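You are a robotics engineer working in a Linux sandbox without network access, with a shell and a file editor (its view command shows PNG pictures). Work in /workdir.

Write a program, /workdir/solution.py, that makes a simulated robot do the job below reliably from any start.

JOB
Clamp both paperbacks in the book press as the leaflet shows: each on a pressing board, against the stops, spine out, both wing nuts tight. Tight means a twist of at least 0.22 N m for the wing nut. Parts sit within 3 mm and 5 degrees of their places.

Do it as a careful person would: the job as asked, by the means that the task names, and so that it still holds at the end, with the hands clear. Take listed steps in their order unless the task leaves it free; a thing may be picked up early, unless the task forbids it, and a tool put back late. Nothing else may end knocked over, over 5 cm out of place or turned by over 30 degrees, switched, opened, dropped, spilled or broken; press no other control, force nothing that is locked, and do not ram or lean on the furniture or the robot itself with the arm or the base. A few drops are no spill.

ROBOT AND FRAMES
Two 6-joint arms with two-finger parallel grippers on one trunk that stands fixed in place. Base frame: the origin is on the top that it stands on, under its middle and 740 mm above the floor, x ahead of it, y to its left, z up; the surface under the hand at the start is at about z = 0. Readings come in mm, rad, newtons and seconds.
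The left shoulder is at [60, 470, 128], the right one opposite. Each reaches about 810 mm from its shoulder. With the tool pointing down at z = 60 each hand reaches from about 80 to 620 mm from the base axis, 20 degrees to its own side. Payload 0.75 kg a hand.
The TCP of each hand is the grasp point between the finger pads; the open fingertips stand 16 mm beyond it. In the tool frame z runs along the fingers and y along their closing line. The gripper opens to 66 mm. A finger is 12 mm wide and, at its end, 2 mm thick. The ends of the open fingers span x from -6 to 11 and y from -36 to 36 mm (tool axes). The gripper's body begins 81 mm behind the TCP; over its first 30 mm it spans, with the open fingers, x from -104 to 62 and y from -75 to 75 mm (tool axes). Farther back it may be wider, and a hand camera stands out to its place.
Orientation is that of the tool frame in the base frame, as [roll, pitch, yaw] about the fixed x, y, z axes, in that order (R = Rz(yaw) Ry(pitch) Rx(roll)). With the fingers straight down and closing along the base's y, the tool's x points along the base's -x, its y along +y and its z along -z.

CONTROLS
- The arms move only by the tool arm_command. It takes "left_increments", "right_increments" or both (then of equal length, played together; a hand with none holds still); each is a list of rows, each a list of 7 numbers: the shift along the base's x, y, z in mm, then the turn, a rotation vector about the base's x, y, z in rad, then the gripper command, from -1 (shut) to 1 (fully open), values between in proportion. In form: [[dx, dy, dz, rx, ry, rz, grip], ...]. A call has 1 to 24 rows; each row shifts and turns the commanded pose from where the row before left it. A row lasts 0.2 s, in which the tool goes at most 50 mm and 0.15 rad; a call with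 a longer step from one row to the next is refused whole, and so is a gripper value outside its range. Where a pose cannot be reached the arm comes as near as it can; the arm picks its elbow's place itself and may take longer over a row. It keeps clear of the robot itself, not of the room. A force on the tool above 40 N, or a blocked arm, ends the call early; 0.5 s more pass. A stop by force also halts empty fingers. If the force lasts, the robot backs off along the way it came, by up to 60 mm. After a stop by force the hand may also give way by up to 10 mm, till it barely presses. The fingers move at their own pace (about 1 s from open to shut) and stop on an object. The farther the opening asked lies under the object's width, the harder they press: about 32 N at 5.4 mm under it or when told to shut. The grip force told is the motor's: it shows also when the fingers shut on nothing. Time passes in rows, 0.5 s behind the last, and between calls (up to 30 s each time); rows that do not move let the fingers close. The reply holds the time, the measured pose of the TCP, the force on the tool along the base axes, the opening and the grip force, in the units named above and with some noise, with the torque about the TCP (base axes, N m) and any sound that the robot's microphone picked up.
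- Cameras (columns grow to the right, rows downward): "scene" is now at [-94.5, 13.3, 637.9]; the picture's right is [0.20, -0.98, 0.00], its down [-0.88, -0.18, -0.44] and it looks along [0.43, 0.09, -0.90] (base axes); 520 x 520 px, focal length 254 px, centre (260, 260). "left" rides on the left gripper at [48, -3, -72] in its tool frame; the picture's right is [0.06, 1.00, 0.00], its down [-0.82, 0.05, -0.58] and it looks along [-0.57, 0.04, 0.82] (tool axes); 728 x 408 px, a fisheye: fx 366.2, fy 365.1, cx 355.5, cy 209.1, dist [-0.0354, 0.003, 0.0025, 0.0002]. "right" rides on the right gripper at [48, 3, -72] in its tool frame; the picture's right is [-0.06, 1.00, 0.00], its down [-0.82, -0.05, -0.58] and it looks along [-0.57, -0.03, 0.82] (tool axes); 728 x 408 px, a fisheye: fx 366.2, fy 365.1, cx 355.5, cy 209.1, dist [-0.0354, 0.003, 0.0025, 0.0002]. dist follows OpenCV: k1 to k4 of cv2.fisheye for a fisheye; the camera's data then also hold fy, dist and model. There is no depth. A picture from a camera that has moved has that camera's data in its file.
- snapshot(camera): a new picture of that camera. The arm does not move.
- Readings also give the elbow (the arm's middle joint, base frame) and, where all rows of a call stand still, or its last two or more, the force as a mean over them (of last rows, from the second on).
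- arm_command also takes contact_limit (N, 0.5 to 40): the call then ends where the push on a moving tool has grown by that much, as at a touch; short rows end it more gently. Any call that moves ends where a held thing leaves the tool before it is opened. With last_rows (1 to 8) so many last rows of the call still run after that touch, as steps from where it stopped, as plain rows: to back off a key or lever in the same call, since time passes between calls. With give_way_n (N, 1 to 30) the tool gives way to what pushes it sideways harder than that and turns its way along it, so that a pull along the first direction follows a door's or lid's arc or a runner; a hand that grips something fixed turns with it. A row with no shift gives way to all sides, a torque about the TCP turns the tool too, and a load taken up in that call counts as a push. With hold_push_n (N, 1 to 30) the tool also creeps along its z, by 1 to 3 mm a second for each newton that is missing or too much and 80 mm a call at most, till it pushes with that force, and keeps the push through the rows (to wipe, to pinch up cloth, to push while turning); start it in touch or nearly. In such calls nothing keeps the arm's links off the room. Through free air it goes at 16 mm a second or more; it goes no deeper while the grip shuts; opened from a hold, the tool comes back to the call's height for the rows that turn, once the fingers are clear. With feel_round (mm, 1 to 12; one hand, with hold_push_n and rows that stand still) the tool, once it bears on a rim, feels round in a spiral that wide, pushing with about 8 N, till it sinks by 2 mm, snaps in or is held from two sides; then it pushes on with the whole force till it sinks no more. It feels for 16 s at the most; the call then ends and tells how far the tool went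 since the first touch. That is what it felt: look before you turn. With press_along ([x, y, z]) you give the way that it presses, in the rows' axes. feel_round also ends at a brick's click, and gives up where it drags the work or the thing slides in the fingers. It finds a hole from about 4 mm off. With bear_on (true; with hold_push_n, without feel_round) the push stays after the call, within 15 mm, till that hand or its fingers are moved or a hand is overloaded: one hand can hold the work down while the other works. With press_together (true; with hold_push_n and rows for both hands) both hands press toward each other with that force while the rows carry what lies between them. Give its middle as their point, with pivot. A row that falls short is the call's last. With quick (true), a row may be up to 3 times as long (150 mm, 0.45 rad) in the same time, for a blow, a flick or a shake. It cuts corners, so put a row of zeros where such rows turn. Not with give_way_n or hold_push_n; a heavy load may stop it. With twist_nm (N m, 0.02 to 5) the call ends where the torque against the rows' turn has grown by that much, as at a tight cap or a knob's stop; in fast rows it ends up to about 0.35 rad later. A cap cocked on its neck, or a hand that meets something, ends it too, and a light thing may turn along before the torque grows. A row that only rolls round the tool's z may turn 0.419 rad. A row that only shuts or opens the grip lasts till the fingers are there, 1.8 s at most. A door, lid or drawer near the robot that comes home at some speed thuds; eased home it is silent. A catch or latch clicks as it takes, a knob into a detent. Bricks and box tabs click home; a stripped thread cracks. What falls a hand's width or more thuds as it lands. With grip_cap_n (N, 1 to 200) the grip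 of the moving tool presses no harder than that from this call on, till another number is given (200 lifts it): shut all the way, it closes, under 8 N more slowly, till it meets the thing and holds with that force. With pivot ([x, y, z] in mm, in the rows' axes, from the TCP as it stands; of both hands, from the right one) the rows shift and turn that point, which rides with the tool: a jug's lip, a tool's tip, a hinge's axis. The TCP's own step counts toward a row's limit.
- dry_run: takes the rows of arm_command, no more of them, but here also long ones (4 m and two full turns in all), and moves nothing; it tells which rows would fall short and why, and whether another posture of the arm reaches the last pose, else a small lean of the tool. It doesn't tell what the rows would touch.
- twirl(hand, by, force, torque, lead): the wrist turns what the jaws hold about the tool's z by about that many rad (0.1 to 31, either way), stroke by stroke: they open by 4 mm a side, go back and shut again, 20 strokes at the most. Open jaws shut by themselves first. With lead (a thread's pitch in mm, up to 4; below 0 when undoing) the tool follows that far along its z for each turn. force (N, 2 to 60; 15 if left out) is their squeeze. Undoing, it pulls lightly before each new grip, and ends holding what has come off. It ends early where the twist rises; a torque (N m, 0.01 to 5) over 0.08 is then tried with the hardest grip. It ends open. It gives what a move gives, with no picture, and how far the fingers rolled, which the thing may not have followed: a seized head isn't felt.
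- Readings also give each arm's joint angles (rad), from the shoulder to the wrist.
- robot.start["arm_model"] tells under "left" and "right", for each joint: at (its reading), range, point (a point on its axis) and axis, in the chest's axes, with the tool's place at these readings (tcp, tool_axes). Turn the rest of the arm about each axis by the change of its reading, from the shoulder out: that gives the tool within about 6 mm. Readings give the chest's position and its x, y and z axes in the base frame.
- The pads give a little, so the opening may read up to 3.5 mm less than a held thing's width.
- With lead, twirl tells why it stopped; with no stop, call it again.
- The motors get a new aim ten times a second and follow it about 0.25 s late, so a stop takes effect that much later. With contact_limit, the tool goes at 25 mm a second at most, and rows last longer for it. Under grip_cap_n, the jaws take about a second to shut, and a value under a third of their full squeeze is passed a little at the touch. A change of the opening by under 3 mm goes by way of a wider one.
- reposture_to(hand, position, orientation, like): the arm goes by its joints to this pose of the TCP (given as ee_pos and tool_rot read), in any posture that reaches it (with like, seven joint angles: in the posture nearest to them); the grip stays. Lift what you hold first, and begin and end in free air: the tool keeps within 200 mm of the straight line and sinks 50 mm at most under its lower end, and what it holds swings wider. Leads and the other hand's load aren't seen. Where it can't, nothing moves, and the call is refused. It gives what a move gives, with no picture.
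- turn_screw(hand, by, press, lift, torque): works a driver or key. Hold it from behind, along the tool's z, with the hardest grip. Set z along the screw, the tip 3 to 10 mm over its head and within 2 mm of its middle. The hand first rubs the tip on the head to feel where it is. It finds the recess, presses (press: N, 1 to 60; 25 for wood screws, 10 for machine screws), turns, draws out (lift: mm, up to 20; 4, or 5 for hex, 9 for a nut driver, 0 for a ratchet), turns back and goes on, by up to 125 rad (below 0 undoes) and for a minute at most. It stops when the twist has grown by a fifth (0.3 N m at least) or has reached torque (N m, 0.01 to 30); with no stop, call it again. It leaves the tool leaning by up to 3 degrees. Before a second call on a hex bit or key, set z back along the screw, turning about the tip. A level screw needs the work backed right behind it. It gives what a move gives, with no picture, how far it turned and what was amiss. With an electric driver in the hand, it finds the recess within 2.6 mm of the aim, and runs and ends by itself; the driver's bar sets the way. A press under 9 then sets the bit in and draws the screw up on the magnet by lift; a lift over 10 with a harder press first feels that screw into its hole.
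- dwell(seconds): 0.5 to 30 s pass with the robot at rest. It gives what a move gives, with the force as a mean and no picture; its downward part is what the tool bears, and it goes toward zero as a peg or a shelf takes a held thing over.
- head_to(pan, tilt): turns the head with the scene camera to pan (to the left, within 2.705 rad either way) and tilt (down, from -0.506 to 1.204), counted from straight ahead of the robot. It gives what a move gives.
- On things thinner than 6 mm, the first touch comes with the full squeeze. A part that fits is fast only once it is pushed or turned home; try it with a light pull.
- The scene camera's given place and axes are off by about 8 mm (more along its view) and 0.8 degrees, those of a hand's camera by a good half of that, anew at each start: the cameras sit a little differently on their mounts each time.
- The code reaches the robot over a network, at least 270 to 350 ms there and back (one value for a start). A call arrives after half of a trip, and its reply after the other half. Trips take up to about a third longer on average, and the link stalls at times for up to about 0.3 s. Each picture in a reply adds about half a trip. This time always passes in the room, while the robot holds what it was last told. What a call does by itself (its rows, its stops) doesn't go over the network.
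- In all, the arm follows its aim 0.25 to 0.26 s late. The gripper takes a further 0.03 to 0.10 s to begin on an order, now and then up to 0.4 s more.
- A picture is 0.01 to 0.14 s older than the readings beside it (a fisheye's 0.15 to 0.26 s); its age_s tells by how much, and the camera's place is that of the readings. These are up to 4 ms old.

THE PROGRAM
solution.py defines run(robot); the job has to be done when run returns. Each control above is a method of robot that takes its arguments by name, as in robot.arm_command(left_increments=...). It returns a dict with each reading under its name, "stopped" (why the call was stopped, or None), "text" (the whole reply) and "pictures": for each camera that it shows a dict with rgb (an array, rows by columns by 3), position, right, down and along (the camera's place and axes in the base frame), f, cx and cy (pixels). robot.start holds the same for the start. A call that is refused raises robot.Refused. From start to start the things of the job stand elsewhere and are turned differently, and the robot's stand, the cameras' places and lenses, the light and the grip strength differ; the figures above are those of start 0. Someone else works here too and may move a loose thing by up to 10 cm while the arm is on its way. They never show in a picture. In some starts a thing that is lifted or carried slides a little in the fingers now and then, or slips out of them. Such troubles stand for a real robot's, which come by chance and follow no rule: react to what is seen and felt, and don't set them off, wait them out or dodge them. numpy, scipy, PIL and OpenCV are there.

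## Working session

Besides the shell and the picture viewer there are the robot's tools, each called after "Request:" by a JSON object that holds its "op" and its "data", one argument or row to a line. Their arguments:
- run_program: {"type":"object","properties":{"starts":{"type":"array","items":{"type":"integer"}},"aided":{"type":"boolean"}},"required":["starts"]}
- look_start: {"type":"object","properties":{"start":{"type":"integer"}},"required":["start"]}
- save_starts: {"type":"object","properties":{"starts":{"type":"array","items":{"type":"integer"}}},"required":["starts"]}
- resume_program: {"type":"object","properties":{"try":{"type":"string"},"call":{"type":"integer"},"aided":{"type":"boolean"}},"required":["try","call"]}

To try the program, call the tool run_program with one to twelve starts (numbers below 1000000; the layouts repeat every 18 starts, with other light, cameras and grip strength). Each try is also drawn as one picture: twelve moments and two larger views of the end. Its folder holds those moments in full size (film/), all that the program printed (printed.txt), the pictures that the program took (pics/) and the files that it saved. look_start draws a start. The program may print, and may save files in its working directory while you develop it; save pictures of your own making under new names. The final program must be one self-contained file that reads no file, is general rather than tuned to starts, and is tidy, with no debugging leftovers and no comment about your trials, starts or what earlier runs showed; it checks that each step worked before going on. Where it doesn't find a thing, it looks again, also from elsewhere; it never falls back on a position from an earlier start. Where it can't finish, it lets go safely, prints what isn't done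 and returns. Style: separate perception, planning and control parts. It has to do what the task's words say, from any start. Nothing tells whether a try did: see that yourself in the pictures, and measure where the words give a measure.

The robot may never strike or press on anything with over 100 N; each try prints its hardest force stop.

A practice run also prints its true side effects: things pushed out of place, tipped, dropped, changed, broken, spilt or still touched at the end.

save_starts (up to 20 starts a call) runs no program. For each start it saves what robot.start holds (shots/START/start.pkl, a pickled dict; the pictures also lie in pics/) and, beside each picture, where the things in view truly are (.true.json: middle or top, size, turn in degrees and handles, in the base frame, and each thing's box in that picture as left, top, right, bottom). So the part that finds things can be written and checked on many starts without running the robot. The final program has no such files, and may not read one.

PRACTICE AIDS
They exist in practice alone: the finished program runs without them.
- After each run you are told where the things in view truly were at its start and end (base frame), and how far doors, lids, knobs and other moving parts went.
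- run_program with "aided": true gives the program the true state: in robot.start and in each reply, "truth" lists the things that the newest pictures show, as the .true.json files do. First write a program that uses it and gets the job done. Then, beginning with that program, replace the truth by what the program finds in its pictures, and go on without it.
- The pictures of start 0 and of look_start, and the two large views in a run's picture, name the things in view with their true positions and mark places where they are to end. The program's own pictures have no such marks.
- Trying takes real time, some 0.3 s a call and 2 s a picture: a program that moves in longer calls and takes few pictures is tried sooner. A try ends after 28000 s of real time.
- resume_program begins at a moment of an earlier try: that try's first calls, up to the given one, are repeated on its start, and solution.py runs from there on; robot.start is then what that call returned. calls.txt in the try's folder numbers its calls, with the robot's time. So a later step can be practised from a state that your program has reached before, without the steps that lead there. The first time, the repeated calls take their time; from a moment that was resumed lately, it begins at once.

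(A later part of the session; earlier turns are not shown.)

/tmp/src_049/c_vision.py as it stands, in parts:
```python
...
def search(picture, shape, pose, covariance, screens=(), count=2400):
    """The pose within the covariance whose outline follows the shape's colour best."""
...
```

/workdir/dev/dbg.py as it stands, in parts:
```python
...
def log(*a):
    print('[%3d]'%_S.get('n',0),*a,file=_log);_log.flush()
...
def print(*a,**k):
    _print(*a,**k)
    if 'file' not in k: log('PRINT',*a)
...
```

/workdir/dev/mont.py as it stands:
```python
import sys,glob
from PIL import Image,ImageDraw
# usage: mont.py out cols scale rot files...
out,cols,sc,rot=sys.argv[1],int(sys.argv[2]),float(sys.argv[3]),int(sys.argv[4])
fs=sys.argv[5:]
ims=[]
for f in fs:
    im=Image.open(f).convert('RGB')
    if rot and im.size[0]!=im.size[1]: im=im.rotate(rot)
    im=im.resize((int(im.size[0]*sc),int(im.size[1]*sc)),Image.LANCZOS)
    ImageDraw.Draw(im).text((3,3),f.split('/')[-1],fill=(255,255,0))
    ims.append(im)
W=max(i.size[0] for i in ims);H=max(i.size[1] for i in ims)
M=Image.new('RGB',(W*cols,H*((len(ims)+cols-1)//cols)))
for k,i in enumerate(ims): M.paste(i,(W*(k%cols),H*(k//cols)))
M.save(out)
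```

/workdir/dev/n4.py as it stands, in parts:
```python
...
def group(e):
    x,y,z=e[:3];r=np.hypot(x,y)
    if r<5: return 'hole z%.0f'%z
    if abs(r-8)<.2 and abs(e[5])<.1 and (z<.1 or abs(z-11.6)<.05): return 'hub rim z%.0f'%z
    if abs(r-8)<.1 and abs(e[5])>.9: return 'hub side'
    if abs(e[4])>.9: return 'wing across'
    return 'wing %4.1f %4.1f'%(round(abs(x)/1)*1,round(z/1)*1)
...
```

```bash
cd /workdir && f=runs/049_start161/log.txt; n=$(grep -n "^\[282\] PLAN" $f | cut -d: -f1); sed -n "$n,$((n+85))p" $f | grep -vE "see (scene|left|right) (press|platen|parts)" | cut -c1-225 | head -44; echo; grep -E "in press wing" $f | sed -n '19,140p' | awk 'NR%6==0' | cut -c1-100; n=$(grep -n "^\[1035\] PLAN" $f | cut -d: -f1); sed -n "$n,$((n+60))p" $f | grep -E "in press|INSPECT|TURN" | cut -c1-120 | head; ls runs/049_start161/ov_03[0-2]*
```

```text
[282] PLAN wing nut places 0 0.2s ('right', 'grasp', [5], 'final', array([270.5,  30.9, 127.6,  -0.2,   0.3, -40.1]))
[285]  see right wing nut OK (117 0.93 0.79) chi 1 d [-0.9  0.8  0.6  0.1  0.1  0.2] at [ 367.1 -281.9   15.8] yaw 90.2 up [-1.  -0.4 57.3] 
[287]  see right wing nut OK (150 0.92 0.67) chi 3 d [-0.  -0.1 -0.4  1.   0.  -0.2] at [ 366.7 -281.9   17.1] yaw 90.1 up [-0.7 -0.4 57.3] 
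[289]  see right wing nut OK (153 0.90 0.54) chi 1 d [ 0.  -0.4 -0.2  0.5  0.1 -0.1] at [ 366.7 -281.9   16.9] yaw 90.1 up [-0.6 -0.3 57.3] 
[293]  see right wing nut OK (120 0.81 0.53) chi 1 d [-0.1  0.5 -1.   0.3  0.5  0.1] at [ 362.8 -283.7   49. ] yaw 90.2 up [ 0.7  0.5 57.3] held [-0.2  0.3  1.1 -0.2  0.4 -0.2]
[293] hold right at [ 367.3 -283.6   61.1]  F [ 0.6  0.4 -9.3] T [ 0.14 -0.37 -0.06] gap 41.7 29.9
[297]  see right wing nut OK (120 0.71 0.42) (118 0.83 0.32) chi 21 d [ 0.1  0.6  3.8 -0.1 -0.   0.1] at [269.2  28.2 190.1] yaw -40.2 up [ 0.4 -0.4 57.3] held [-0.1  0.5  2.5 -0.2  0.5 -0.2]
[297] hold right at [266.4  24.9 199.9]  F [ -7.  -20.6  -7.2] T [-0.12  0.09  0.01] gap 41.7 29.9
[297]    in press wing nut [-91.   -2.6 178.5   0.3   0.  -30.2] 
[300]  see right wing nut OK (121 0.68 0.40) (120 0.76 0.35) chi 1 d [ 0.1  0.1  0.6  0.2 -0.1 -0. ] at [271.   31.3 157.5] yaw -40.3 up [ 0.3 -0.3 57.3] held [-0.1  0.5  2.7 -0.1  0.4 -0.2]
[300] hold right at [268.1  27.9 167.9]  F [1.4 1.5 5.9] T [-0.41  0.14  0.03] gap 41.7 29.7
[300]    in press wing nut [-89.7   0.7 146.7   0.1   0.1 -30.2] 
[306]  see right wing nut OK (116 0.85 0.48) chi 10 d [ 0.1  0.1  2.3 -3.2  0.1 -0.1] at [270.2  30.3 141.8] yaw -40.3 up [ 2.3  2.8 57.2] held [ 0.  -0.1  4.6 -3.2  0.5 -0.3]
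[306] hold right at [267.6  27.6 151.1]  F [1.3 5.2 3.8] T [-0.36  0.03 -0.01] gap 41.7 30.0
[306]    in press wing nut [-90.2  -0.4 131.7  -3.3   0.6 -30.3] 
[312]  see right wing nut OK (116 0.86 0.47) chi 1 d [-0.  -0.1  0.8  0.2  0.   0.2] at [270.1  31.3 142.6] yaw -40.0 up [ 0.4  0.  57.3] held [ 0.  -0.1  5.4 -3.   0.5 -0.2]
[312] hold right at [267.4  27.2 150.1]  F [ 4.  13.2  9.9] T [-0.64  0.03 -0.09] gap 41.7 30.1
[312]    in press wing nut [-89.9   0.2 131.7  -0.1   0.  -29.8] 
[318]  see right wing nut OK (116 0.83 0.48) chi 1 d [-0.  -0.1  0.5 -0.6  0.1 -0.1] at [270.8  30.2 143. ] yaw -40.0 up [ 0.5  0.3 57.3] held [-0.  -0.3  5.9 -3.5  0.5 -0.3]
[318] hold right at [267.5  27.  149.9]  F [-1.1  0.  -0.5] T [ 0.09 -0.33 -0.05] gap 41.7 29.5
[318]    in press wing nut [-90.   -0.2 132.1  -0.4   0.1 -29.9] 
[324]  see right wing nut OK (115 0.86 0.46) chi 0 d [ 0.  -0.1  0.  -0.4  0.2  0.1] at [270.7  30.3 142.5] yaw -40.2 up [ 0.6 -0.  57.3] held [-0.  -0.4  5.9 -3.9  0.7 -0.1]
[324] hold right at [267.8  26.8 149.7]  F [ 3.2 12.3  3.7] T [-0.38  0.22 -0.03] gap 41.7 30.0
[324]    in press wing nut [-89.6  -0.2 131.9  -0.1   0.2 -30.1] 
[330]  see right wing nut OK (119 0.85 0.46) chi 3 d [-0.   0.4 -0.1  3.3  0.5 -0.1] at [270.9  27.  149.9] yaw -40.4 up [-1.6 -3.4 57.2] held [-0.1  0.6  5.7 -0.7  1.  -0.2]
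[330] hold right at [267.2  23.  156.2]  F [-0.7 -0.1 -1.3] T [-0.29  0.08 -0.05] gap 41.7 29.5
[330]    in press wing nut [-89.   -2.9 138.4   3.9  -0.3 -30.4] 
[335]  see right wing nut OK (118 0.80 0.37) chi 0 d [ 0.  -0.2 -0.2 -0.9  0.  -0. ] at [272.4  33.4 146.7] yaw -40.3 up [ 0.9 -0.2 57.3] held [-0.1  0.2  5.6 -1.6  1.  -0.3]
[335] hold right at [269.5  30.5 155. ]  F [2.7 8.1 8.2] T [-0.15 -0.06  0.  ] gap 41.7 30.1
[335]    in press wing nut [-88.7   3.7 136.8   0.1   0.6 -30.2] 
[341]  see right wing nut OK (119 0.85 0.47) chi 0 d [ 0.   0.2  0.   1.1  0.2 -0. ] at [267.4  31.6 147.9] yaw -40.0 up [-0.1 -1.5 57.3] held [-0.1  0.6  5.6 -0.5  1.2 -0.3]
[341] hold right at [264.3  27.5 155. ]  F [ 5.  11.5 10.8] T [-0.57 -0.03 -0.02] gap 41.7 29.9
[341]    in press wing nut [-93.    0.3 136.8   1.5   0.1 -30. ] 
[347]  see right wing nut OK (118 0.77 0.41) chi 0 d [ 0.  -0.1  0.1 -0.9  0.1 -0.1] at [273.6  30.4 147.6] yaw -40.2 up [ 0.7 -0.  57.3] held [-0.1  0.4  5.8 -1.4  1.2 -0.4]
[347] hold right at [270.7  26.9 155. ]  F [ 3.6 10.6 12.1] T [-0.49  0.07 -0.09] gap 41.7 30.0
[347]    in press wing nut [-86.8   0.5 136.9  -0.    0.4 -30.1] 
[353]  see right wing nut OK (118 0.82 0.42) chi 0 d [-0.   0.2  0.4 -0.6  0.   0.1] at [270.   30.5 143.1] yaw -39.8 up [ 0.6 -0.3 57.3] held [-0.2  0.5  6.1 -2.   1.2 -0.3]
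[353] hold right at [267.1  26.7 149.9]  F [ 5.1 17.6 11. ] T [-0.49 -0.05  0.01] gap 41.7 29.9
[353]    in press wing nut [-90.1  -0.  132.2   0.1   0.4 -29.8] 
[359]  see right wing nut OK (119 0.77 0.44) chi 17 d [-0.   1.3 -0.5  4.1  0.3  1.7] at [269.5  28.  144.3] yaw -38.7 up [-2.  -3.5 57.2] held [-0.3  2.6  5.7  2.1  1.6  1.1]
[359] hold right at [265.7  24.9 151.3]  F [ 5.1 14.6  6.9] T [-0.43  0.24  0.01] gap 41.7 30.5
[359]    in press wing nut [-90.1  -0.3 133.3   4.3  -0.7 -29. ] 
[365]  see right wing nut OK (119 0.77 0.41) chi 1 d [ 0.  -0.1 -0.4 -0.   0.5  0.3] at [270.8  32.9 148. ] yaw -39.9 up [ 0.2 -0.8 57.3] held [-0.4  2.5  5.3  2.1  1.9  1.5]
[365] hold right at [267.2  29.  155.6]  F [ 5.3 14.9 13.2] T [-0.5   0.02 -0.03] gap 41.7 29.7

[427]    in press wing nut [-89.1  -1.  135.3  -1.1   0.3 -60. ] 
[458]    in press wing nut [-88.7  -1.4 133.   -0.   -0.7 -60. ] 
[489]    in press wing nut [-92.7  -2.8 133.5  -0.   -0.3 -59.6] 
[522]    in press wing nut [-90.5   0.4 134.1  -0.1   0.5 -59.6] 
[552]    in press wing nut [-86.5  -1.1 133.4   0.   -0.3 -59.7] 
[586]    in press wing nut [-92.6  -0.4 133.8   0.5   0.7 -60.1] 
[614]    in press wing nut [-89.2  -0.1 132.1   0.7  -0.4 -75.2] 
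[650]    in press wing nut [-91.7   1.  133.    0.4  -0.5 -74.8] 
[686]    in press wing nut [-90.9  -1.1 132.4   0.8  -0.7 -75.2] 
[715]    in press wing nut [-89.5  -0.3 145.8   0.1  -0.7 -75. ] 
[751]    in press wing nut [-89.5   3.9 132.6   1.   -0.6 -74.9] 
[787]    in press wing nut [-89.4   0.2 132.8  -0.1   0.2 -75.1] 
[822]    in press wing nut [-105.9   -4.6  166.1   -0.2    1.1  -58.9] 
[853]    in press wing nut [-89.9  -1.8 133.   -3.8   1.9 -59.6] 
[889]    in press wing nut [-91.    1.8 133.4   0.2  -0.5 -59.8] 
[921]    in press wing nut [-92.2   3.  152.4  -1.5  -0.9 -60.5] 
[956]    in press wing nut [-90.3  -1.5 134.2  -0.1   0.5 -75.1] 
[992]    in press wing nut [-86.3   0.7 134.1   1.2   0.2 -75.9] 
[1027]    in press wing nut [-89.5   4.5 133.3  -0.1  -0.6 -74.8] 
[1060]    in press wing nut [-84.6   4.2 133.4   0.1   0.5 -76. ] 
[1038]    in press wing nut [-106.7   -5.7  166.6   -0.4    1.2  -73.4] 
[1042]    in press wing nut [-89.4   0.5 145.   -0.   -0.1 -74.8] 
[1048]    in press wing nut [-89.9   0.  134.4   1.7  -1.3 -74.9] 
[1054]    in press wing nut [-91.7  -1.6 133.4   0.3   0.8 -75.2] 
[1060]    in press wing nut [-84.6   4.2 133.4   0.1   0.5 -76. ] 
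[1066]    in press wing nut [-91.2  -0.3 133.   -0.1   0.4 -75.3] 
[1072]    in press wing nut [-90.   -1.1 131.    0.3   0.2 -75.3] 
[1076] INSPECT wing nut True [-90.   -0.6 128.    1.5  -0.8 -75.9]
[1082] INSPECT wing nut True [-92.7  -4.1 126.9   0.1   0.3 -74.7]
[1087] TURN 0 left lean 0 limit None False level 126.3 off [ 0.6 -0.   9.4] 231:0.08 209:-0.06
runs/049_start161/ov_0300_right.jpg
runs/049_start161/ov_0306_right.jpg
runs/049_start161/ov_0312_right.jpg
runs/049_start161/ov_0318_right.jpg
runs/049_start161/ov_0324_right.jpg
```

```bash
cd /workdir && for s in 119 125 115; do echo == $s; f=runs/049_start$s/log.txt; grep -E "PLAN wing|PRINT|in press wing|wing nut.*held" $f | awk '/PLAN|PRINT/{c=0} {c++; if(c<9) print}' | sed -E 's/ d \[.*held/ held/' | cut -c1-150 | head -48; done
```

```text
== 119
[ 40] PRINT Trouble: the left hand was stopped in row 19 (left hand): the held thing left the tool; the commanded pose is now the measured one.
[403] PLAN wing nut places 0 0.2s None
[406] PLAN wing nut places 3284 5.2s ('right', 'grasp', [25], 'via', array([100. , -90. ,  12.7,  66.1, 114.5,  70.2]))
[420]  see right wing nut FAIL (114 0.52 0.26) (83 0.64 0.50) chi 3 held [-0.   1.5 -0.7 -0.3  0.  -0. ]
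[423]  see right wing nut OK (120 0.76 0.30) chi 7 held [ 0.3  1.8 -0.3 -5.4 -0.7 -0.1]
[428] PLAN wing nut places 0 0.1s ('left', 'grasp', [15], 'final', array([230.9, 103.4, 128. ,  -0.1,  -0.2,  85.3]))
[444]  see left wing nut OK (125 0.69 0.29) (130 0.67 0.27) chi 2 held [ 0.3  1.9  1.4  2.1 -0.9 -0.8]
[448]  see left wing nut FAIL (126 0.56 0.23) (129 0.58 0.26) chi 165 held [ 0.3  1.9  1.4  2.1 -0.9 -0.8]
[448]    in press wing nut [ 91.5   2.3 184.4   2.3   1.4 -89.2] 
[453]  see left wing nut FAIL (126 0.57 0.21) (124 0.63 0.25) chi 167 held [ 0.3  1.9  1.4  2.1 -0.9 -0.8]
[453]    in press wing nut [ 88.8   0.8 146.9  -0.    0.3 -89.9] 
[459]  see left wing nut OK (119 0.78 0.21) chi 25 held [ 0.5  5.1 -0.5 12.5 -1.5 -1.9]
[459]    in press wing nut [ 87.9  -0.6 132.6   7.8  -8.  -90.7] 
[546] PRINT Trouble: the wing nut doesn't go on the stud.
[549]  see left wing nut OK (130 0.65 0.17) (130 0.65 0.18) chi 6 held [ 0.1  8.  -1.1 17.6 -0.8 -1.5]
[549]    in press wing nut [ 88.    1.6 157.    2.   -0.  -88.8] 
[554] PLAN wing nut places 0 0.1s ('left', 'grasp', [], 'final', array([230.7, 103.6, 128. ,  -0.1,  -0.2,  85.4]))
[557]  see left wing nut OK (132 0.56 0.20) (133 0.65 0.23) chi 105 held [ 0.2  3.8 -1.7 13.6 -0.5 -0.9]
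[557]    in press wing nut [ 87.2  -1.  168.9  -2.    3.2 -89.2] 
[562]  see left wing nut OK (133 0.61 0.28) (132 0.57 0.25) chi 1 held [ 0.2  3.9 -1.7 14.  -0.4 -0.7]
[562]    in press wing nut [ 90.5   0.2 146.5   0.5  -0.2 -89.6] 
[568]  see left wing nut OK (68 0.61 0.50) (66 0.63 0.47) chi 4 held [ 0.3  5.5 -2.3 14.7 -0.7 -0.7]
[568]    in press wing nut [ 90.    0.8 132.8   0.1  -0.  -90. ] 
[572]  see left wing nut OK (58 0.67 0.52) (58 0.67 0.52) chi 0 held [ 0.3  5.9 -2.6 14.7 -0.9 -0.8]
[681] PLAN wing nut places 0 0.1s ('right', 'grasp', [2], 'final', array([410.1,  89.3, 128.6,  -0.2,  -0.2, 130.4]))
[694]  see right wing nut OK (128 0.67 0.27) (128 0.67 0.27) chi 0 held [-0.  -0.1  0.6 -1.  -0.   0.1]
[697]  see right wing nut OK (128 0.73 0.27) (128 0.75 0.27) chi 0 held [-0.  -0.1  0.6 -1.1 -0.1  0.2]
[697]    in press wing nut [-89.1   2.5 179.8   0.6  -0.4 -45.1] 
[702]  see right wing nut OK (128 0.73 0.22) (128 0.71 0.22) chi 0 held [ 0.  -0.1  0.6 -1.2 -0.1  0.1]
[702]    in press wing nut [-91.6  -1.1 144.4  -0.1  -0.4 -44.8] 
[708]  see right wing nut OK (128 0.70 0.18) (128 0.71 0.18) chi 2 held [ 0.3 -0.8  0.5 -2.8 -0.6  0.1]
[708]    in press wing nut [-89.4   0.5 129.5  -1.2   0.3 -45.2] 
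[997] PRINT Both paperbacks are clamped.
== 125
[106] PRINT Trouble: the green paperback slipped out.
[333] PLAN wing nut places 0 0.2s ('right', 'grasp', [5], 'final', array([272.1,  31.6, 127.3,  -0.2,   0.1, -40.2]))
[346]  see right wing nut OK (122 0.92 0.63) chi 1 held [ 0.  -0.2  2.5 -0.8 -0.1  0.4]
[349]  see right wing nut OK (123 0.83 0.23) chi 76 held [-0.2  1.6  0.6 -0.3  0.3  0.3]
[349]    in press wing nut [-90.2  -4.4 180.    0.4  -0.3 -29.9] 
[352]  see right wing nut OK (125 0.89 0.32) chi 9 held [-0.2  1.3 -1.4  0.2  1.  -0.2]
[352]    in press wing nut [-90.1   0.9 143.8   0.9   0.5 -30.5] 
[358]  see right wing nut OK (127 0.85 0.37) chi 1 held [-0.2  0.9 -2.3 -0.7  0.9 -0.1]
[358]    in press wing nut [-89.4   0.3 132.7  -0.3   0.3 -30. ] 
[445] PRINT Trouble: the wing nut doesn't go on the stud.
[449]  see right wing nut OK (120 0.85 0.43) chi 1 held [ -0.1  -7.1   0.5 -22.1   0.7   0.3]
[449]    in press wing nut [-92.4   1.9 158.5  -2.7   0.4 -30.7] 
[454] PLAN wing nut places 0 0.1s ('right', 'grasp', [], 'final', array([272.2,  31. , 127.4,  -0.2,   0.1, -70.1]))
[457]  see right wing nut OK (118 0.82 0.40) chi 4 held [ -0.1  -6.9   0.4 -21.9   0.6   0.2]
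[457]    in press wing nut [-96.7   8.4 159.4  -1.4  -2.1 -62.3] 
[462]  see right wing nut OK (118 0.75 0.39) chi 1 held [ -0.1  -6.8   0.4 -21.8   0.6   0.3]
[462]    in press wing nut [-89.    0.8 149.5   0.4   0.1 -60. ] 
[468]  see right wing nut OK (118 0.92 0.49) chi 0 held [ -0.2  -6.9   0.3 -21.4   0.7   0.2]
[468]    in press wing nut [-90.2  -0.1 131.4   0.3  -0.3 -60.1] 
[538] PLAN wing nut places 0 0.1s ('right', 'grasp', [3], 'final', array([448.8,  -0.2, 126.8,   0.2,   0.1, 140. ]))
[551]  see right wing nut OK (127 0.70 0.16) (127 0.71 0.13) chi 0 held [ 0.3  0.8  1.8 -0.  -0.8  0.2]
[554]  see right wing nut OK (128 0.69 0.23) (127 0.73 0.24) chi 1 held [ 0.3  0.8  1.8 -0.1 -0.8  0.4]
[554]    in press wing nut [ 81.   -2.9 184.7   1.1  -2.4 153.6] 
[559]  see right wing nut OK (128 0.73 0.23) (127 0.70 0.26) chi 0 held [ 0.3  0.7  1.8 -0.2 -0.8  0.5]
[559]    in press wing nut [ 88.1  -3.4 137.6   0.3   2.2 150.1] 
[565]  see right wing nut OK (127 0.70 0.22) (128 0.72 0.15) chi 2 held [ 0.3 -0.3  1.8 -1.9 -1.   0.3]
[565]    in press wing nut [ 90.2   0.6 128.2  -0.6  -2.6 149.7] 
[592] PRINT Trouble: the wing nut isn't on its stud.
[1035] PRINT Both paperbacks are clamped.
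== 115
[292] PLAN wing nut places 0 0.3s ('right', 'grasp', [12], 'final', array([322.4,  46.7, 129. ,  -0.4,  -0.5, 114.4]))
[304]  see right wing nut OK (103 0.83 0.73) chi 26 held [-0.4 -0.1 -8.3 -0.4  2.  -0.2]
[307]  see right wing nut OK (97 0.87 0.51) chi 0 held [-0.5 -0.  -8.2 -0.2  2.  -0.2]
[307]    in press wing nut [ 90.8  -2.7 172.8   0.7   0.5 134.7] 
[312]  see right wing nut OK (97 0.87 0.53) chi 0 held [-0.5 -0.  -8.1 -0.2  2.1 -0.3]
[312]    in press wing nut [ 88.6   0.1 143.9  -0.1   0.7 135. ] 
[317] PRINT Trouble: the right hand was stopped in row 20 (right hand): the held thing left the tool; the commanded pose is now the measured one.
[353] PLAN wing nut places 0 0.1s ('left', 'grasp', [0], 'final', array([154.7, 111.2, 127.6,   0.2,  -0.5,   9.4]))
[364] PRINT Trouble: the left hand was stopped in row 6 (left hand): the force on the tool passed its limit at 40 N (the readings are from after the s
[372] PLAN wing nut places 0 0.1s ('left', 'grasp', [], 'final', array([154.9, 111.2, 127.7,   0.1,  -0.6,  39.4]))
[373] PRINT Trouble: the wing nut slipped out.
[390] PLAN wing nut places 0 0.1s ('left', 'grasp', [0], 'final', array([154.9, 111.6, 127.8,   0.2,  -0.5,   9.5]))
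[402] PRINT Trouble: the left hand was stopped in row 6 (left hand): the force on the tool passed its limit at 40 N (the readings are from after the s
[410] PLAN wing nut places 0 0.1s ('left', 'grasp', [], 'final', array([156.7, 114. , 125.2,  -0.8,  -0.4, 132.9]))
[412] PRINT Trouble: the wing nut slipped out.
[518] PLAN wing nut places 0 0.2s ('right', 'grasp', [27], 'final', array([155.6, 113.8, 127.9,  -0.6,  -0.6,  88. ]))
[531]  see right wing nut OK (94 0.71 0.14) (94 0.73 0.15) chi 3 held [ 1.4 -0.3  0.2 -0.9 -1.7 -0.6]
[534]  see right wing nut FAIL (94 0.76 0.08) (93 0.89 0.07) chi 0 held [ 1.4 -0.3  0.2 -0.9 -1.7 -0.6]
[534]    in press wing nut [-89.7  -3.7 181.1  -0.5  -0.  105. ] 
[536]  see right wing nut OK (94 0.84 0.16) chi 2 held [ 1.4 -0.2  0.2 -0.7 -1.7 -0.4]
[536]    in press wing nut [-89.9   0.2 146.8  -0.   -0.3 105.4] 
[542]  see right wing nut OK (93 0.73 0.16) (92 0.67 0.14) chi 2 held [ 0.4 -0.2  0.9 -0.6 -1.2 -0.6]
[542]    in press wing nut [-89.5  -0.1 129.   -0.7   0.2 104.5] 
[778] PRINT Both paperbacks are clamped.
```

```bash
cd /workdir && cat > dev/nutlv.py <<'E'
import glob,re
for f in sorted(glob.glob('runs/0[34][1469]_start*/log.txt')):
    if f[5:8] not in('031','034','046','049'): continue
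    out=[];cur=None
    for l in open(f):
        if 'PLAN wing' in l: cur=[];out.append(cur)
        m=re.search(r'in press wing nut \[(.*?)\]',l)
        if m and cur is not None:
            v=[float(x) for x in m.group(1).split()]
            if v[2]<141: cur.append('%.1f'%v[2] if not cur else '(%.0f,%.0f)%.1f'%(abs(v[0])-90,v[1],v[2]))
    o=[c for c in out if c]
    if any(len(c)>1 for c in o): print(f[5:17],' | '.join(' '.join(c[:14]) for c in o[:3]))
    else: print(f[14:17],[c[0] for c in o],end=' ')
E
python dev/nutlv.py | cut -c1-700; python dev/mont.py /tmp/m.png 3 0.6 0 runs/049_start142/ov_0085_right.jpg runs/049_start142/ov_0089_right.jpg runs/049_start142/ov_0092_right.jpg runs/049_start142/ov_0097_right.jpg runs/049_start142/ov_0104_right.jpg runs/049_start142/ov_0120_right.jpg runs/049_start142/ov_0137_right.jpg runs/049_start142/ov_0148_left.jpg runs/049_start142/ov_0176_left.jpg; grep -E "PUSHED|PRINT|SCAN" runs/049_start142/log.txt | cut -c1-90 | head -50
```

```text
72/ ['131.4', '129.9'] 031_start73/ 140.7 (1,1)127.7 | 130.7
76/ ['127.9'] 031_start77/ 134.5 (-0,-0)128.7
78/ ['129.8', '128.5'] 80/ ['128.4', '129.7'] 81/ [] 031_start85/ 128.3 | 133.2 (-0,-1)133.2 (-0,-0)133.1 (-1,1)133.1 (1,-3)133.4 (1,1)129.2
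031_start86/ 130.3 | 132.8 (-0,0)131.0
87/ ['128.8', '128.0'] 88/ ['128.6', '129.4'] 031_start89/ 134.1 (0,-0)130.0 | 128.8
034_start100 131.9 (-0,-1)132.1 (-0,-1)132.2 (-0,-2)132.7 (-2,-3)132.0 (-1,2)131.7 (3,-0)134.2 (-2,-2)132.0 (-0,-3)133.8 (-0,-2)131.9 (2,2)126.8 | 131.6 (-0,0)127.9
101 ['128.5', '129.3'] 90/ ['128.7', '129.0'] 91/ ['128.7', '128.8'] 92/ ['128.4', '127.9'] 034_start93/ 133.6 (-1,0)131.6 (-0,1)129.7 | 131.8 (-1,-0)128.6
034_start94/ 132.1 (0,1)132.6 (1,-1)135.3 (0,1)132.7 (0,-3)135.6 (0,1)132.8 (-3,-0)135.2 (4,-1)135.9 (-0,-4)134.4 (-1,-4)134.1 (0,-0)131.5 | 133.2 (0,-1)127.8
95/ [] 96/ [] 034_start97/ 129.7 | 132.8 (0,-0)132.2 (0,0)133.1 (-0,-1)131.9 (0,-0)132.4 (-0,-0)134.1 (6,-4)135.4 (-4,-1)136.1 (2,-2)134.8 (2,-3)134.5 (0,1)130.8
034_start98/ 129.8 | 133.4 (-0,0)133.2 (-2,-1)133.4 (-2,0)133.1 (0,-3)128.0
99/ ['128.2', '128.1'] 102 ['129.4', '127.8'] 046_start103 134.4 (-0,1)133.0 (0,-0)130.9 | 133.6 (0,0)130.4
046_start104 129.0 | 133.6 (-1,0)128.4
046_start105 128.6 | 136.1 (1,2)134.0 (0,0)128.1
106 [] 107 ['128.1', '128.1'] 046_start108 133.3 (-1,1)129.3 | 129.5
109 ['127.9', '127.8'] 046_start110 133.3 (2,-1)133.4 (0,-0)128.9 | 128.1
111 ['127.9', '129.5'] 112 ['127.2', '128.2'] 113 ['128.6', '130.3'] 114 ['128.5', '127.9'] 115 ['129.0'] 049_start116 129.9 | 132.2 (-2,-1)132.4 (-3,-0)132.5 (0,2)132.1 (0,-4)127.3
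117 ['128.0', '128.2'] 049_start119 132.6 (-0,-0)132.4 (1,1)132.3 (-1,2)132.6 (0,-2)132.3 (-2,2)132.6 (-3,-0)132.8 (1,-1)131.9 (0,-2)132.4 (-1,-3)132.4 (1,3)132.6 (-1,4)132.6 (-3,-0)132.6 (-3,0)132.4 | 132.8 (1,-0)132.5 (-0,0)132.5 (-0,0)132.7 (-0,-2)132.6 (0,5)132.5 (-2,-0)132.5 (2,-1)131.2 | 129.5
049_start124 132.4 (0,-1)130.6 | 128.3
049_start125 132.7 (-0,-0)132.5 (-0,-0)132.3 (-0,0)132.3 (-0,-0)132.2 (-0,0)131.7 (-0,0)132.3 (-1,-0)132.8 (-2,-1)137.3 (-0,-0)132.2 (0,0)134.9 (-1,2)135.6 (2,2)135.9 (2,-0)136.5 | 131.4 | 137.6 (0,1)128.2
049_start131 129.2 | 132.0 (-1,0)128.3
049_start142 128.6 | 134.9 (-2,0)135.2 (-0,0)131.2
049_start143 132.9 (0,-0)130.4 | 129.1
149 ['128.6', '131.4'] 049_start161 131.7 (-0,0)131.7 (0,-0)132.1 (-0,-0)131.9 (-1,-3)138.4 (-1,4)136.8 (3,0)136.8 (-3,0)136.9 (0,-0)132.2 (0,-0)133.3 (-0,3)136.7 (-0,3)136.4 (4,-1)136.6 (0,-0)132.0 | 133.8 (2,-1)134.8 (-1,-1)135.3 (0,1)133.8 (-0,-3)134.0 (0,2)133.2 (2,-1)133.2 (-2,-2)133.2 (-1,-1)133.0 (1,-2)133.8 (-1,2)132.5 (-1,1)133.6 (2,-1)133.0 (4,-0)133.1 | 132.9 (0,0)134.1 (1,-0)133.2 (0,-0)133.3 (0,-4)133.7 (0,2)133.4 (3,-1)133.5 (-4,-1)133.4 (0,-3)133.3 (-1,-3)133.3 (0,2)133.5 (-0,2)133.5 (2,-1)133.0 (3,-0)133.8
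[  8] SCAN [('press', [353, 131, 61], -102), ('press', [296, 462, 17], 78), ('press', [417
[100] PRINT Trouble: the right hand was stopped in row 2 (right hand): the force on the to
[109] SCAN [('press', [357, 139, 66], -96), ('press', [408, 456, 15], 79), ('pink ', [413,
[148] PUSHED 0 True [ 27.2   1.3 -13.9]
[157] PUSHED 0 True [ 27.8   3.1 -13.7]
[167] PUSHED 0 True [ 28.2   3.  -13.7]
[176] PUSHED 0 True [ 27.6   3.5 -13.4]
[186] PUSHED 0 True [ 28.1   2.4 -14.1]
[196] PUSHED 0 True [ 28.    3.3 -13.1]
[206] PUSHED 0 True [ 28.7   3.5 -13. ]
[215] PUSHED 0 True [ 28.6   4.1 -12.9]
[215] PRINT Trouble: the green paperback doesn't come to its place.
[222] SCAN [('press', [376, 127, 67], -85), ('press', [408, 456, 16], 79), ('pink ', [411,
[244] PUSHED 0 True [ 15.   19.3 -28. ]
[264] PUSHED 0 True [ 16.4  17.  -26.2]
[273] PUSHED 0 True [ 21.8   8.  -21.6]
[281] PUSHED 0 True [ 17.9  11.4 -21.2]
[291] PUSHED 0 True [ 18.8  10.6 -19.6]
[300] PUSHED 0 True [ 19.5   7.9 -18.4]
[309] PUSHED 0 True [ 20.3   7.1 -17.6]
[318] PUSHED 0 True [ 20.    4.8 -17.9]
[318] PRINT Trouble: the green paperback doesn't come to its place.
[325] SCAN [('press', [398, 123, 67], -75), ('press', [407, 455, 16], 79), ('pink ', [410,
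[347] PRINT Trouble: the green paperback isn't where it was put.
[354] SCAN [('press', [420, 124, 67], -66), ('press', [407, 455, 16], 79), ('pink ', [409,
[356] SCAN [('press', [420, 124, 67], -66), ('press', [406, 455, 16], 79), ('pink ', [408,
[361] SCAN [('press', [420, 124, 67], -66), ('press', [406, 455, 16], 79), ('pink ', [408,
[380] SCAN [('press', [420, 124, 67], -66), ('press', [406, 455, 16], 79), ('pink ', [407,
[439] PUSHED 0 True [-1.6 -1.5 -0.3]
[528] PUSHED 0 True [-2.3 -1.3 -0.2]
[540] PUSHED -1.0 True [-0.5 -0.3 -0.3]
[543] SCAN [('press', [420, 124, 67], -65), ('plate', [273, -166, 43], -91), ('wing ', [48
[712] SCAN [('press', [419, 124, 66], -66), ('leafl', [642, 92, 133], -85), ('wing ', [352
[718] SCAN [('press', [419, 124, 66], -66), ('leafl', [642, 92, 133], -85), ('wing ', [357
[1043] PRINT Trouble: the left hand was stopped in row 4 (left hand): the force on the too
[1052] SCAN [('press', [420, 125, 67], -66), ('leafl', [642, 92, 133], -85)]
[1073] PRINT Trouble: the left hand was stopped in row 3 (left hand): the force on the too
[1081] SCAN [('press', [418, 125, 67], -66), ('leafl', [642, 92, 133], -85)]
[1245] PRINT Trouble: the left hand was stopped in row 4 (left hand): the force on the too
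[1253] SCAN [('press', [414, 126, 67], -68), ('leafl', [642, 92, 133], -85)]
[1253] PRINT Both paperbacks are clamped.
```

View /tmp/m.png

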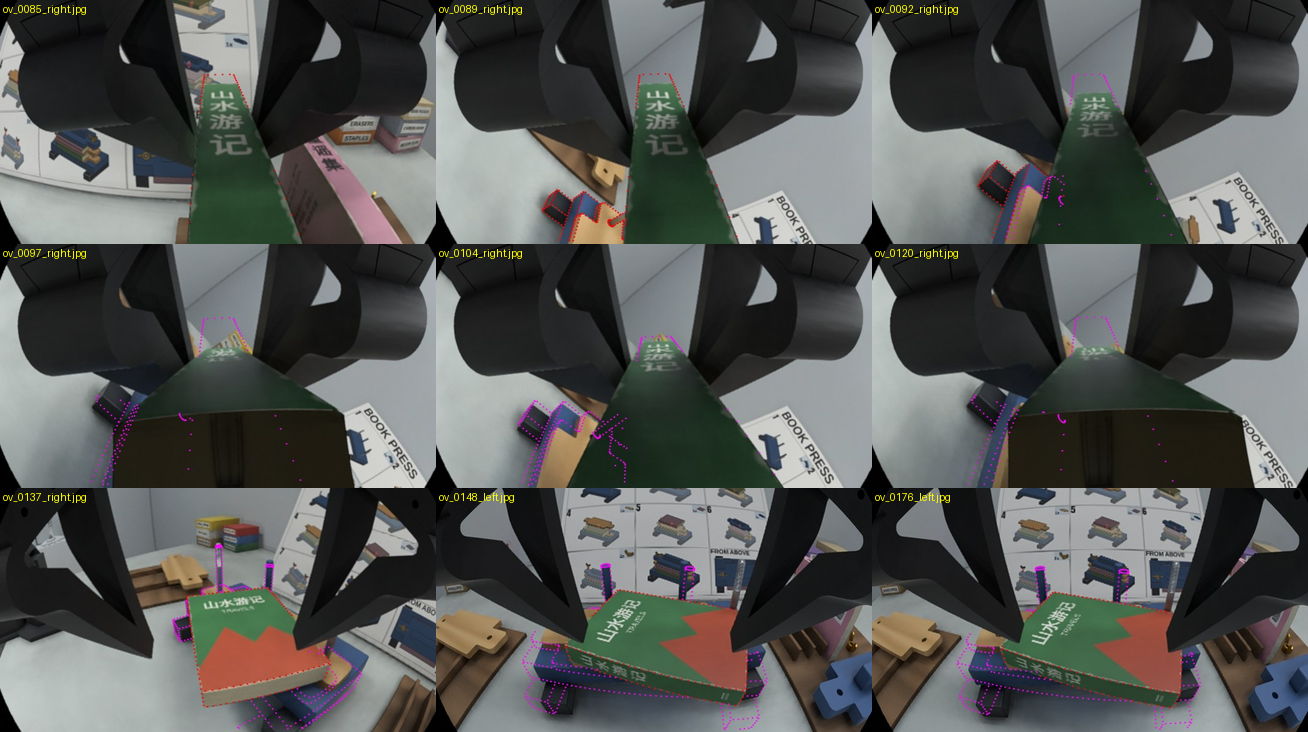

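```bash
cd /workdir && grep -n "def see" -A52 src/e2_eyes.py | head -75; grep -hE "see scene (green|pink) paperback.*held" runs/0{34,46,49}_*/log.txt | sed -E 's/ at \[.*//; s/.*paperback //' | awk '{print}' | sort | cut -c1-80 | awk '/FAIL/ || NR%4==0'
```

```text
52:    def see(self, picture, thing, roving=True):
53-        """Looks for a thing about where it should be; if roving, also where it may have got to."""
54-        world, screens = self.world, self.screens(picture, [thing])
55-        expected, rates = relation = world.relation(picture.name, picture, thing)
56-        doubt = 2 * rates @ world.covariance @ rates.T + spread(0.5, 0.4)
57-        if world.holder(thing):
58-            leeway = spread((4, 1, 4), (2, 10, 2), inverse(world.values[thing]))
59-        elif thing in world.carrier:
60-            leeway = world.upright(thing, (6, 6, 4), (3, 3, 4))
61-        else:
62-            leeway = world.upright(thing, (40, 40, 4), (2.5, 2.5, 15))
63-        fit = match(picture, thing.shape, expected, doubt, screens)
64-        if roving and (fit.share < 0.75 or not fit.good):
65-            wider = match(picture, thing.shape, expected, doubt + leeway, screens)
66-            if wider.good and wider.support > max(fit.support + 12, 10):
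67-                fit = wider
68-        if not fit.good or self.taken(thing, world.camera(picture.name, picture) @ fit.pose):
69-            return None
70-        if world.weigh(fit, relation)[2] > 25:
71-            whole = fit.share > 0.78 and fit.count > min(len(thing.shape.edges) / 7, 130)
72-            if not (roving and (fit.support >= 10 if thing in world.carrier else whole)):
73-                return None
74-            world.doubt(thing, leeway)
75-        world.absorb(fit, picture.name, picture, thing)
76-        return fit
77-
78:    def see_turn(self, picture, nut):
79-        """Finds how far a nut on its stud is turned, if the picture shows it at another turn than expected."""
80-        world, screens = self.world, self.screens(picture, [nut])
81-        expected, _ = world.relation(picture.name, picture, nut)
82-        doubt = spread((2, 2, 1), (1, 1, 10))
83-        fits = [match(picture, nut.shape, expected @ turn(angle * Z), doubt, screens) for angle in np.arange(6) * 30 * DEG]
84-        best = max(fits, key=lambda fit: (fit.good, fit.share))
85-        if best.good and best.share > max(fits[0].share + 0.1, 0.62):
86-            world.values[nut] = world.values[nut] @ turn(yaw_of(inverse(expected) @ best.pose) * Z)
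87-            world.doubt(nut, world.upright(nut, (0, 0, 0.3), (0, 0, 5)))
88-
89-    def look(self, name, *things, besides=()):
90-        """Takes a picture and tells which of the things are seen in it; others are used if they show."""
91-        picture = self.picture(name)
92-        for thing in things:
93-            if thing.spins and thing in self.world.carrier and not self.world.holder(thing):
94-                self.see_turn(picture, thing)
95-        seen = [self.see(picture, thing) for thing in things]
96-        for thing in besides:
97-            self.see(picture, thing, roving=False)
98-        return seen
99-
100-    def find(self, picture, things, floors=(10.0,), askew=1.0):
101-        """Searches the whole picture for things of one kind that aren't known, resting at about these heights.
102-
103-        If they may be askew by more than a degree, they may also have tumbled.
104-        """
105-        world, missing = self.world, [thing for thing in things if thing not in self.world.values]
106-        if not missing:
107-            return
108-        camera, screens = world.camera(picture.name, picture), self.screens(picture)
109-        shape, cover = things[0].shape, things[0].cover
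110-        rests = [shift(floor * Z) @ rest for floor in floors for rest in things[0].rests + things[0].tumbles * (askew > 1)]
111-        fallen = cover and askew > 1
112-        if fallen:
113-            fits = discover_fallen(picture, camera, things[0], rests, screens, askew)
114-        else:
115-            fits = discover(picture, camera, shape, rests, screens, askew)
116-        refuted = self.refuted[things[0].name] * (picture.name == "scene")
117-        solids = [(other.shape, world.pose(other)) for other in world.things if other.rests]
118-        for fit in fits:
119-            middle = carry(fit.pose, shape.bounds.mean(0))
120-            sight, plain = camera[:3, :3] @ unit(middle), fit.good and fit.share >= 0.7 and fit.count >= 40
121-            plain &= all(np.linalg.norm(np.cross(point - camera[:3, 3], sight)) > 25 for point in refuted)
122-            if not missing or not plain or self.taken(missing[0], camera @ fit.pose, sight):
123-                continue
124-            room = min((clearance(shape, camera @ fit.pose, *solid) for solid in solids), default=np.inf)
125-            if room > -7:
126-                thing = missing.pop(0)
FAIL (0 0.00 0.00) chi 0 d [0. 0. 0. 0. 0. 0.]
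FAIL (0 0.00 0.00) chi 0 d [0. 0. 0. 0. 0. 0.]
FAIL (122 0.95 0.52) chi 29 d [-0.2  5.4  1.7  0.8 -0.3  0.6]
FAIL (126 0.94 0.54) chi 28 d [-1.   6.4  0.4 -0.1 -0.4  0. ]
FAIL (147 0.89 0.36) chi 27 d [-5.5  4.9 -1.2 -1.9  0.6  2.5]
FAIL (147 0.94 0.46) chi 29 d [-0.6  5.8  1.9  0.1 -0.1 -1. ]
FAIL (151 0.99 0.63) chi 36 d [ 0.7  7.   0.7  0.1 -0.4 -0.2]
FAIL (35 0.83 0.01) chi 7 d [ 0.  -1.4 -4.1 -1.5 -0.3  0.2]
FAIL (53 0.91 0.42) chi 71 d [15.5  5.6 -3.4  0.1  0.1  0.2]
FAIL (54 0.63 0.00) chi 9 d [-6.2  0.3  3.1  1.5 -0.4  4. ]
OK (108 0.95 0.40) chi 4 d [-1.8  0.2  0.3  1.4 -0.3 -0.1]
OK (115 0.90 0.40) chi 2 d [ 0.1 -0.5  0.7  1.1  0.1  0.8]
OK (119 0.99 0.40) chi 4 d [ 0.5 -0.9  0.3 -1.   0.4  1.1]
OK (122 0.93 0.46) chi 4 d [-0.2 -1.4  0.4 -0.4 -0.2 -1. ]
OK (126 0.98 0.42) chi 8 d [ 0.5 -0.2  1.3  0.5  0.2  2.3]
OK (128 0.98 0.35) chi 3 d [-1.6  0.4  0.1  1.3  0.3  0.5]
OK (132 0.99 0.57) chi 2 d [-0.7 -1.2 -0.4  0.3 -0.2 -0.6]
OK (135 0.96 0.39) chi 2 d [-1.2 -0.6  1.   1.2 -0.   0.6]
OK (137 1.00 0.62) chi 2 d [ 0.1  1.1  0.1  0.5 -0.2  0.5]
OK (141 0.93 0.34) chi 3 d [-1.3 -1.  -1.2 -0.3 -0.   0.3]
OK (143 0.99 0.56) chi 3 d [ 0.6  0.5  0.7  0.6 -0.2 -0.9]
OK (144 0.97 0.58) chi 2 d [-0.4  1.5 -0.5  0.1 -0.3 -0. ]
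OK (146 0.95 0.53) chi 5 d [-0.3  2.2  1.8  1.  -0.2  0.1]
OK (147 0.97 0.56) chi 3 d [-0.7  0.8  2.3  1.  -0.3  0. ]
OK (59 0.97 0.29) chi 8 d [-1.8 -1.9  4.3  3.5  0.3 -0. ]
```

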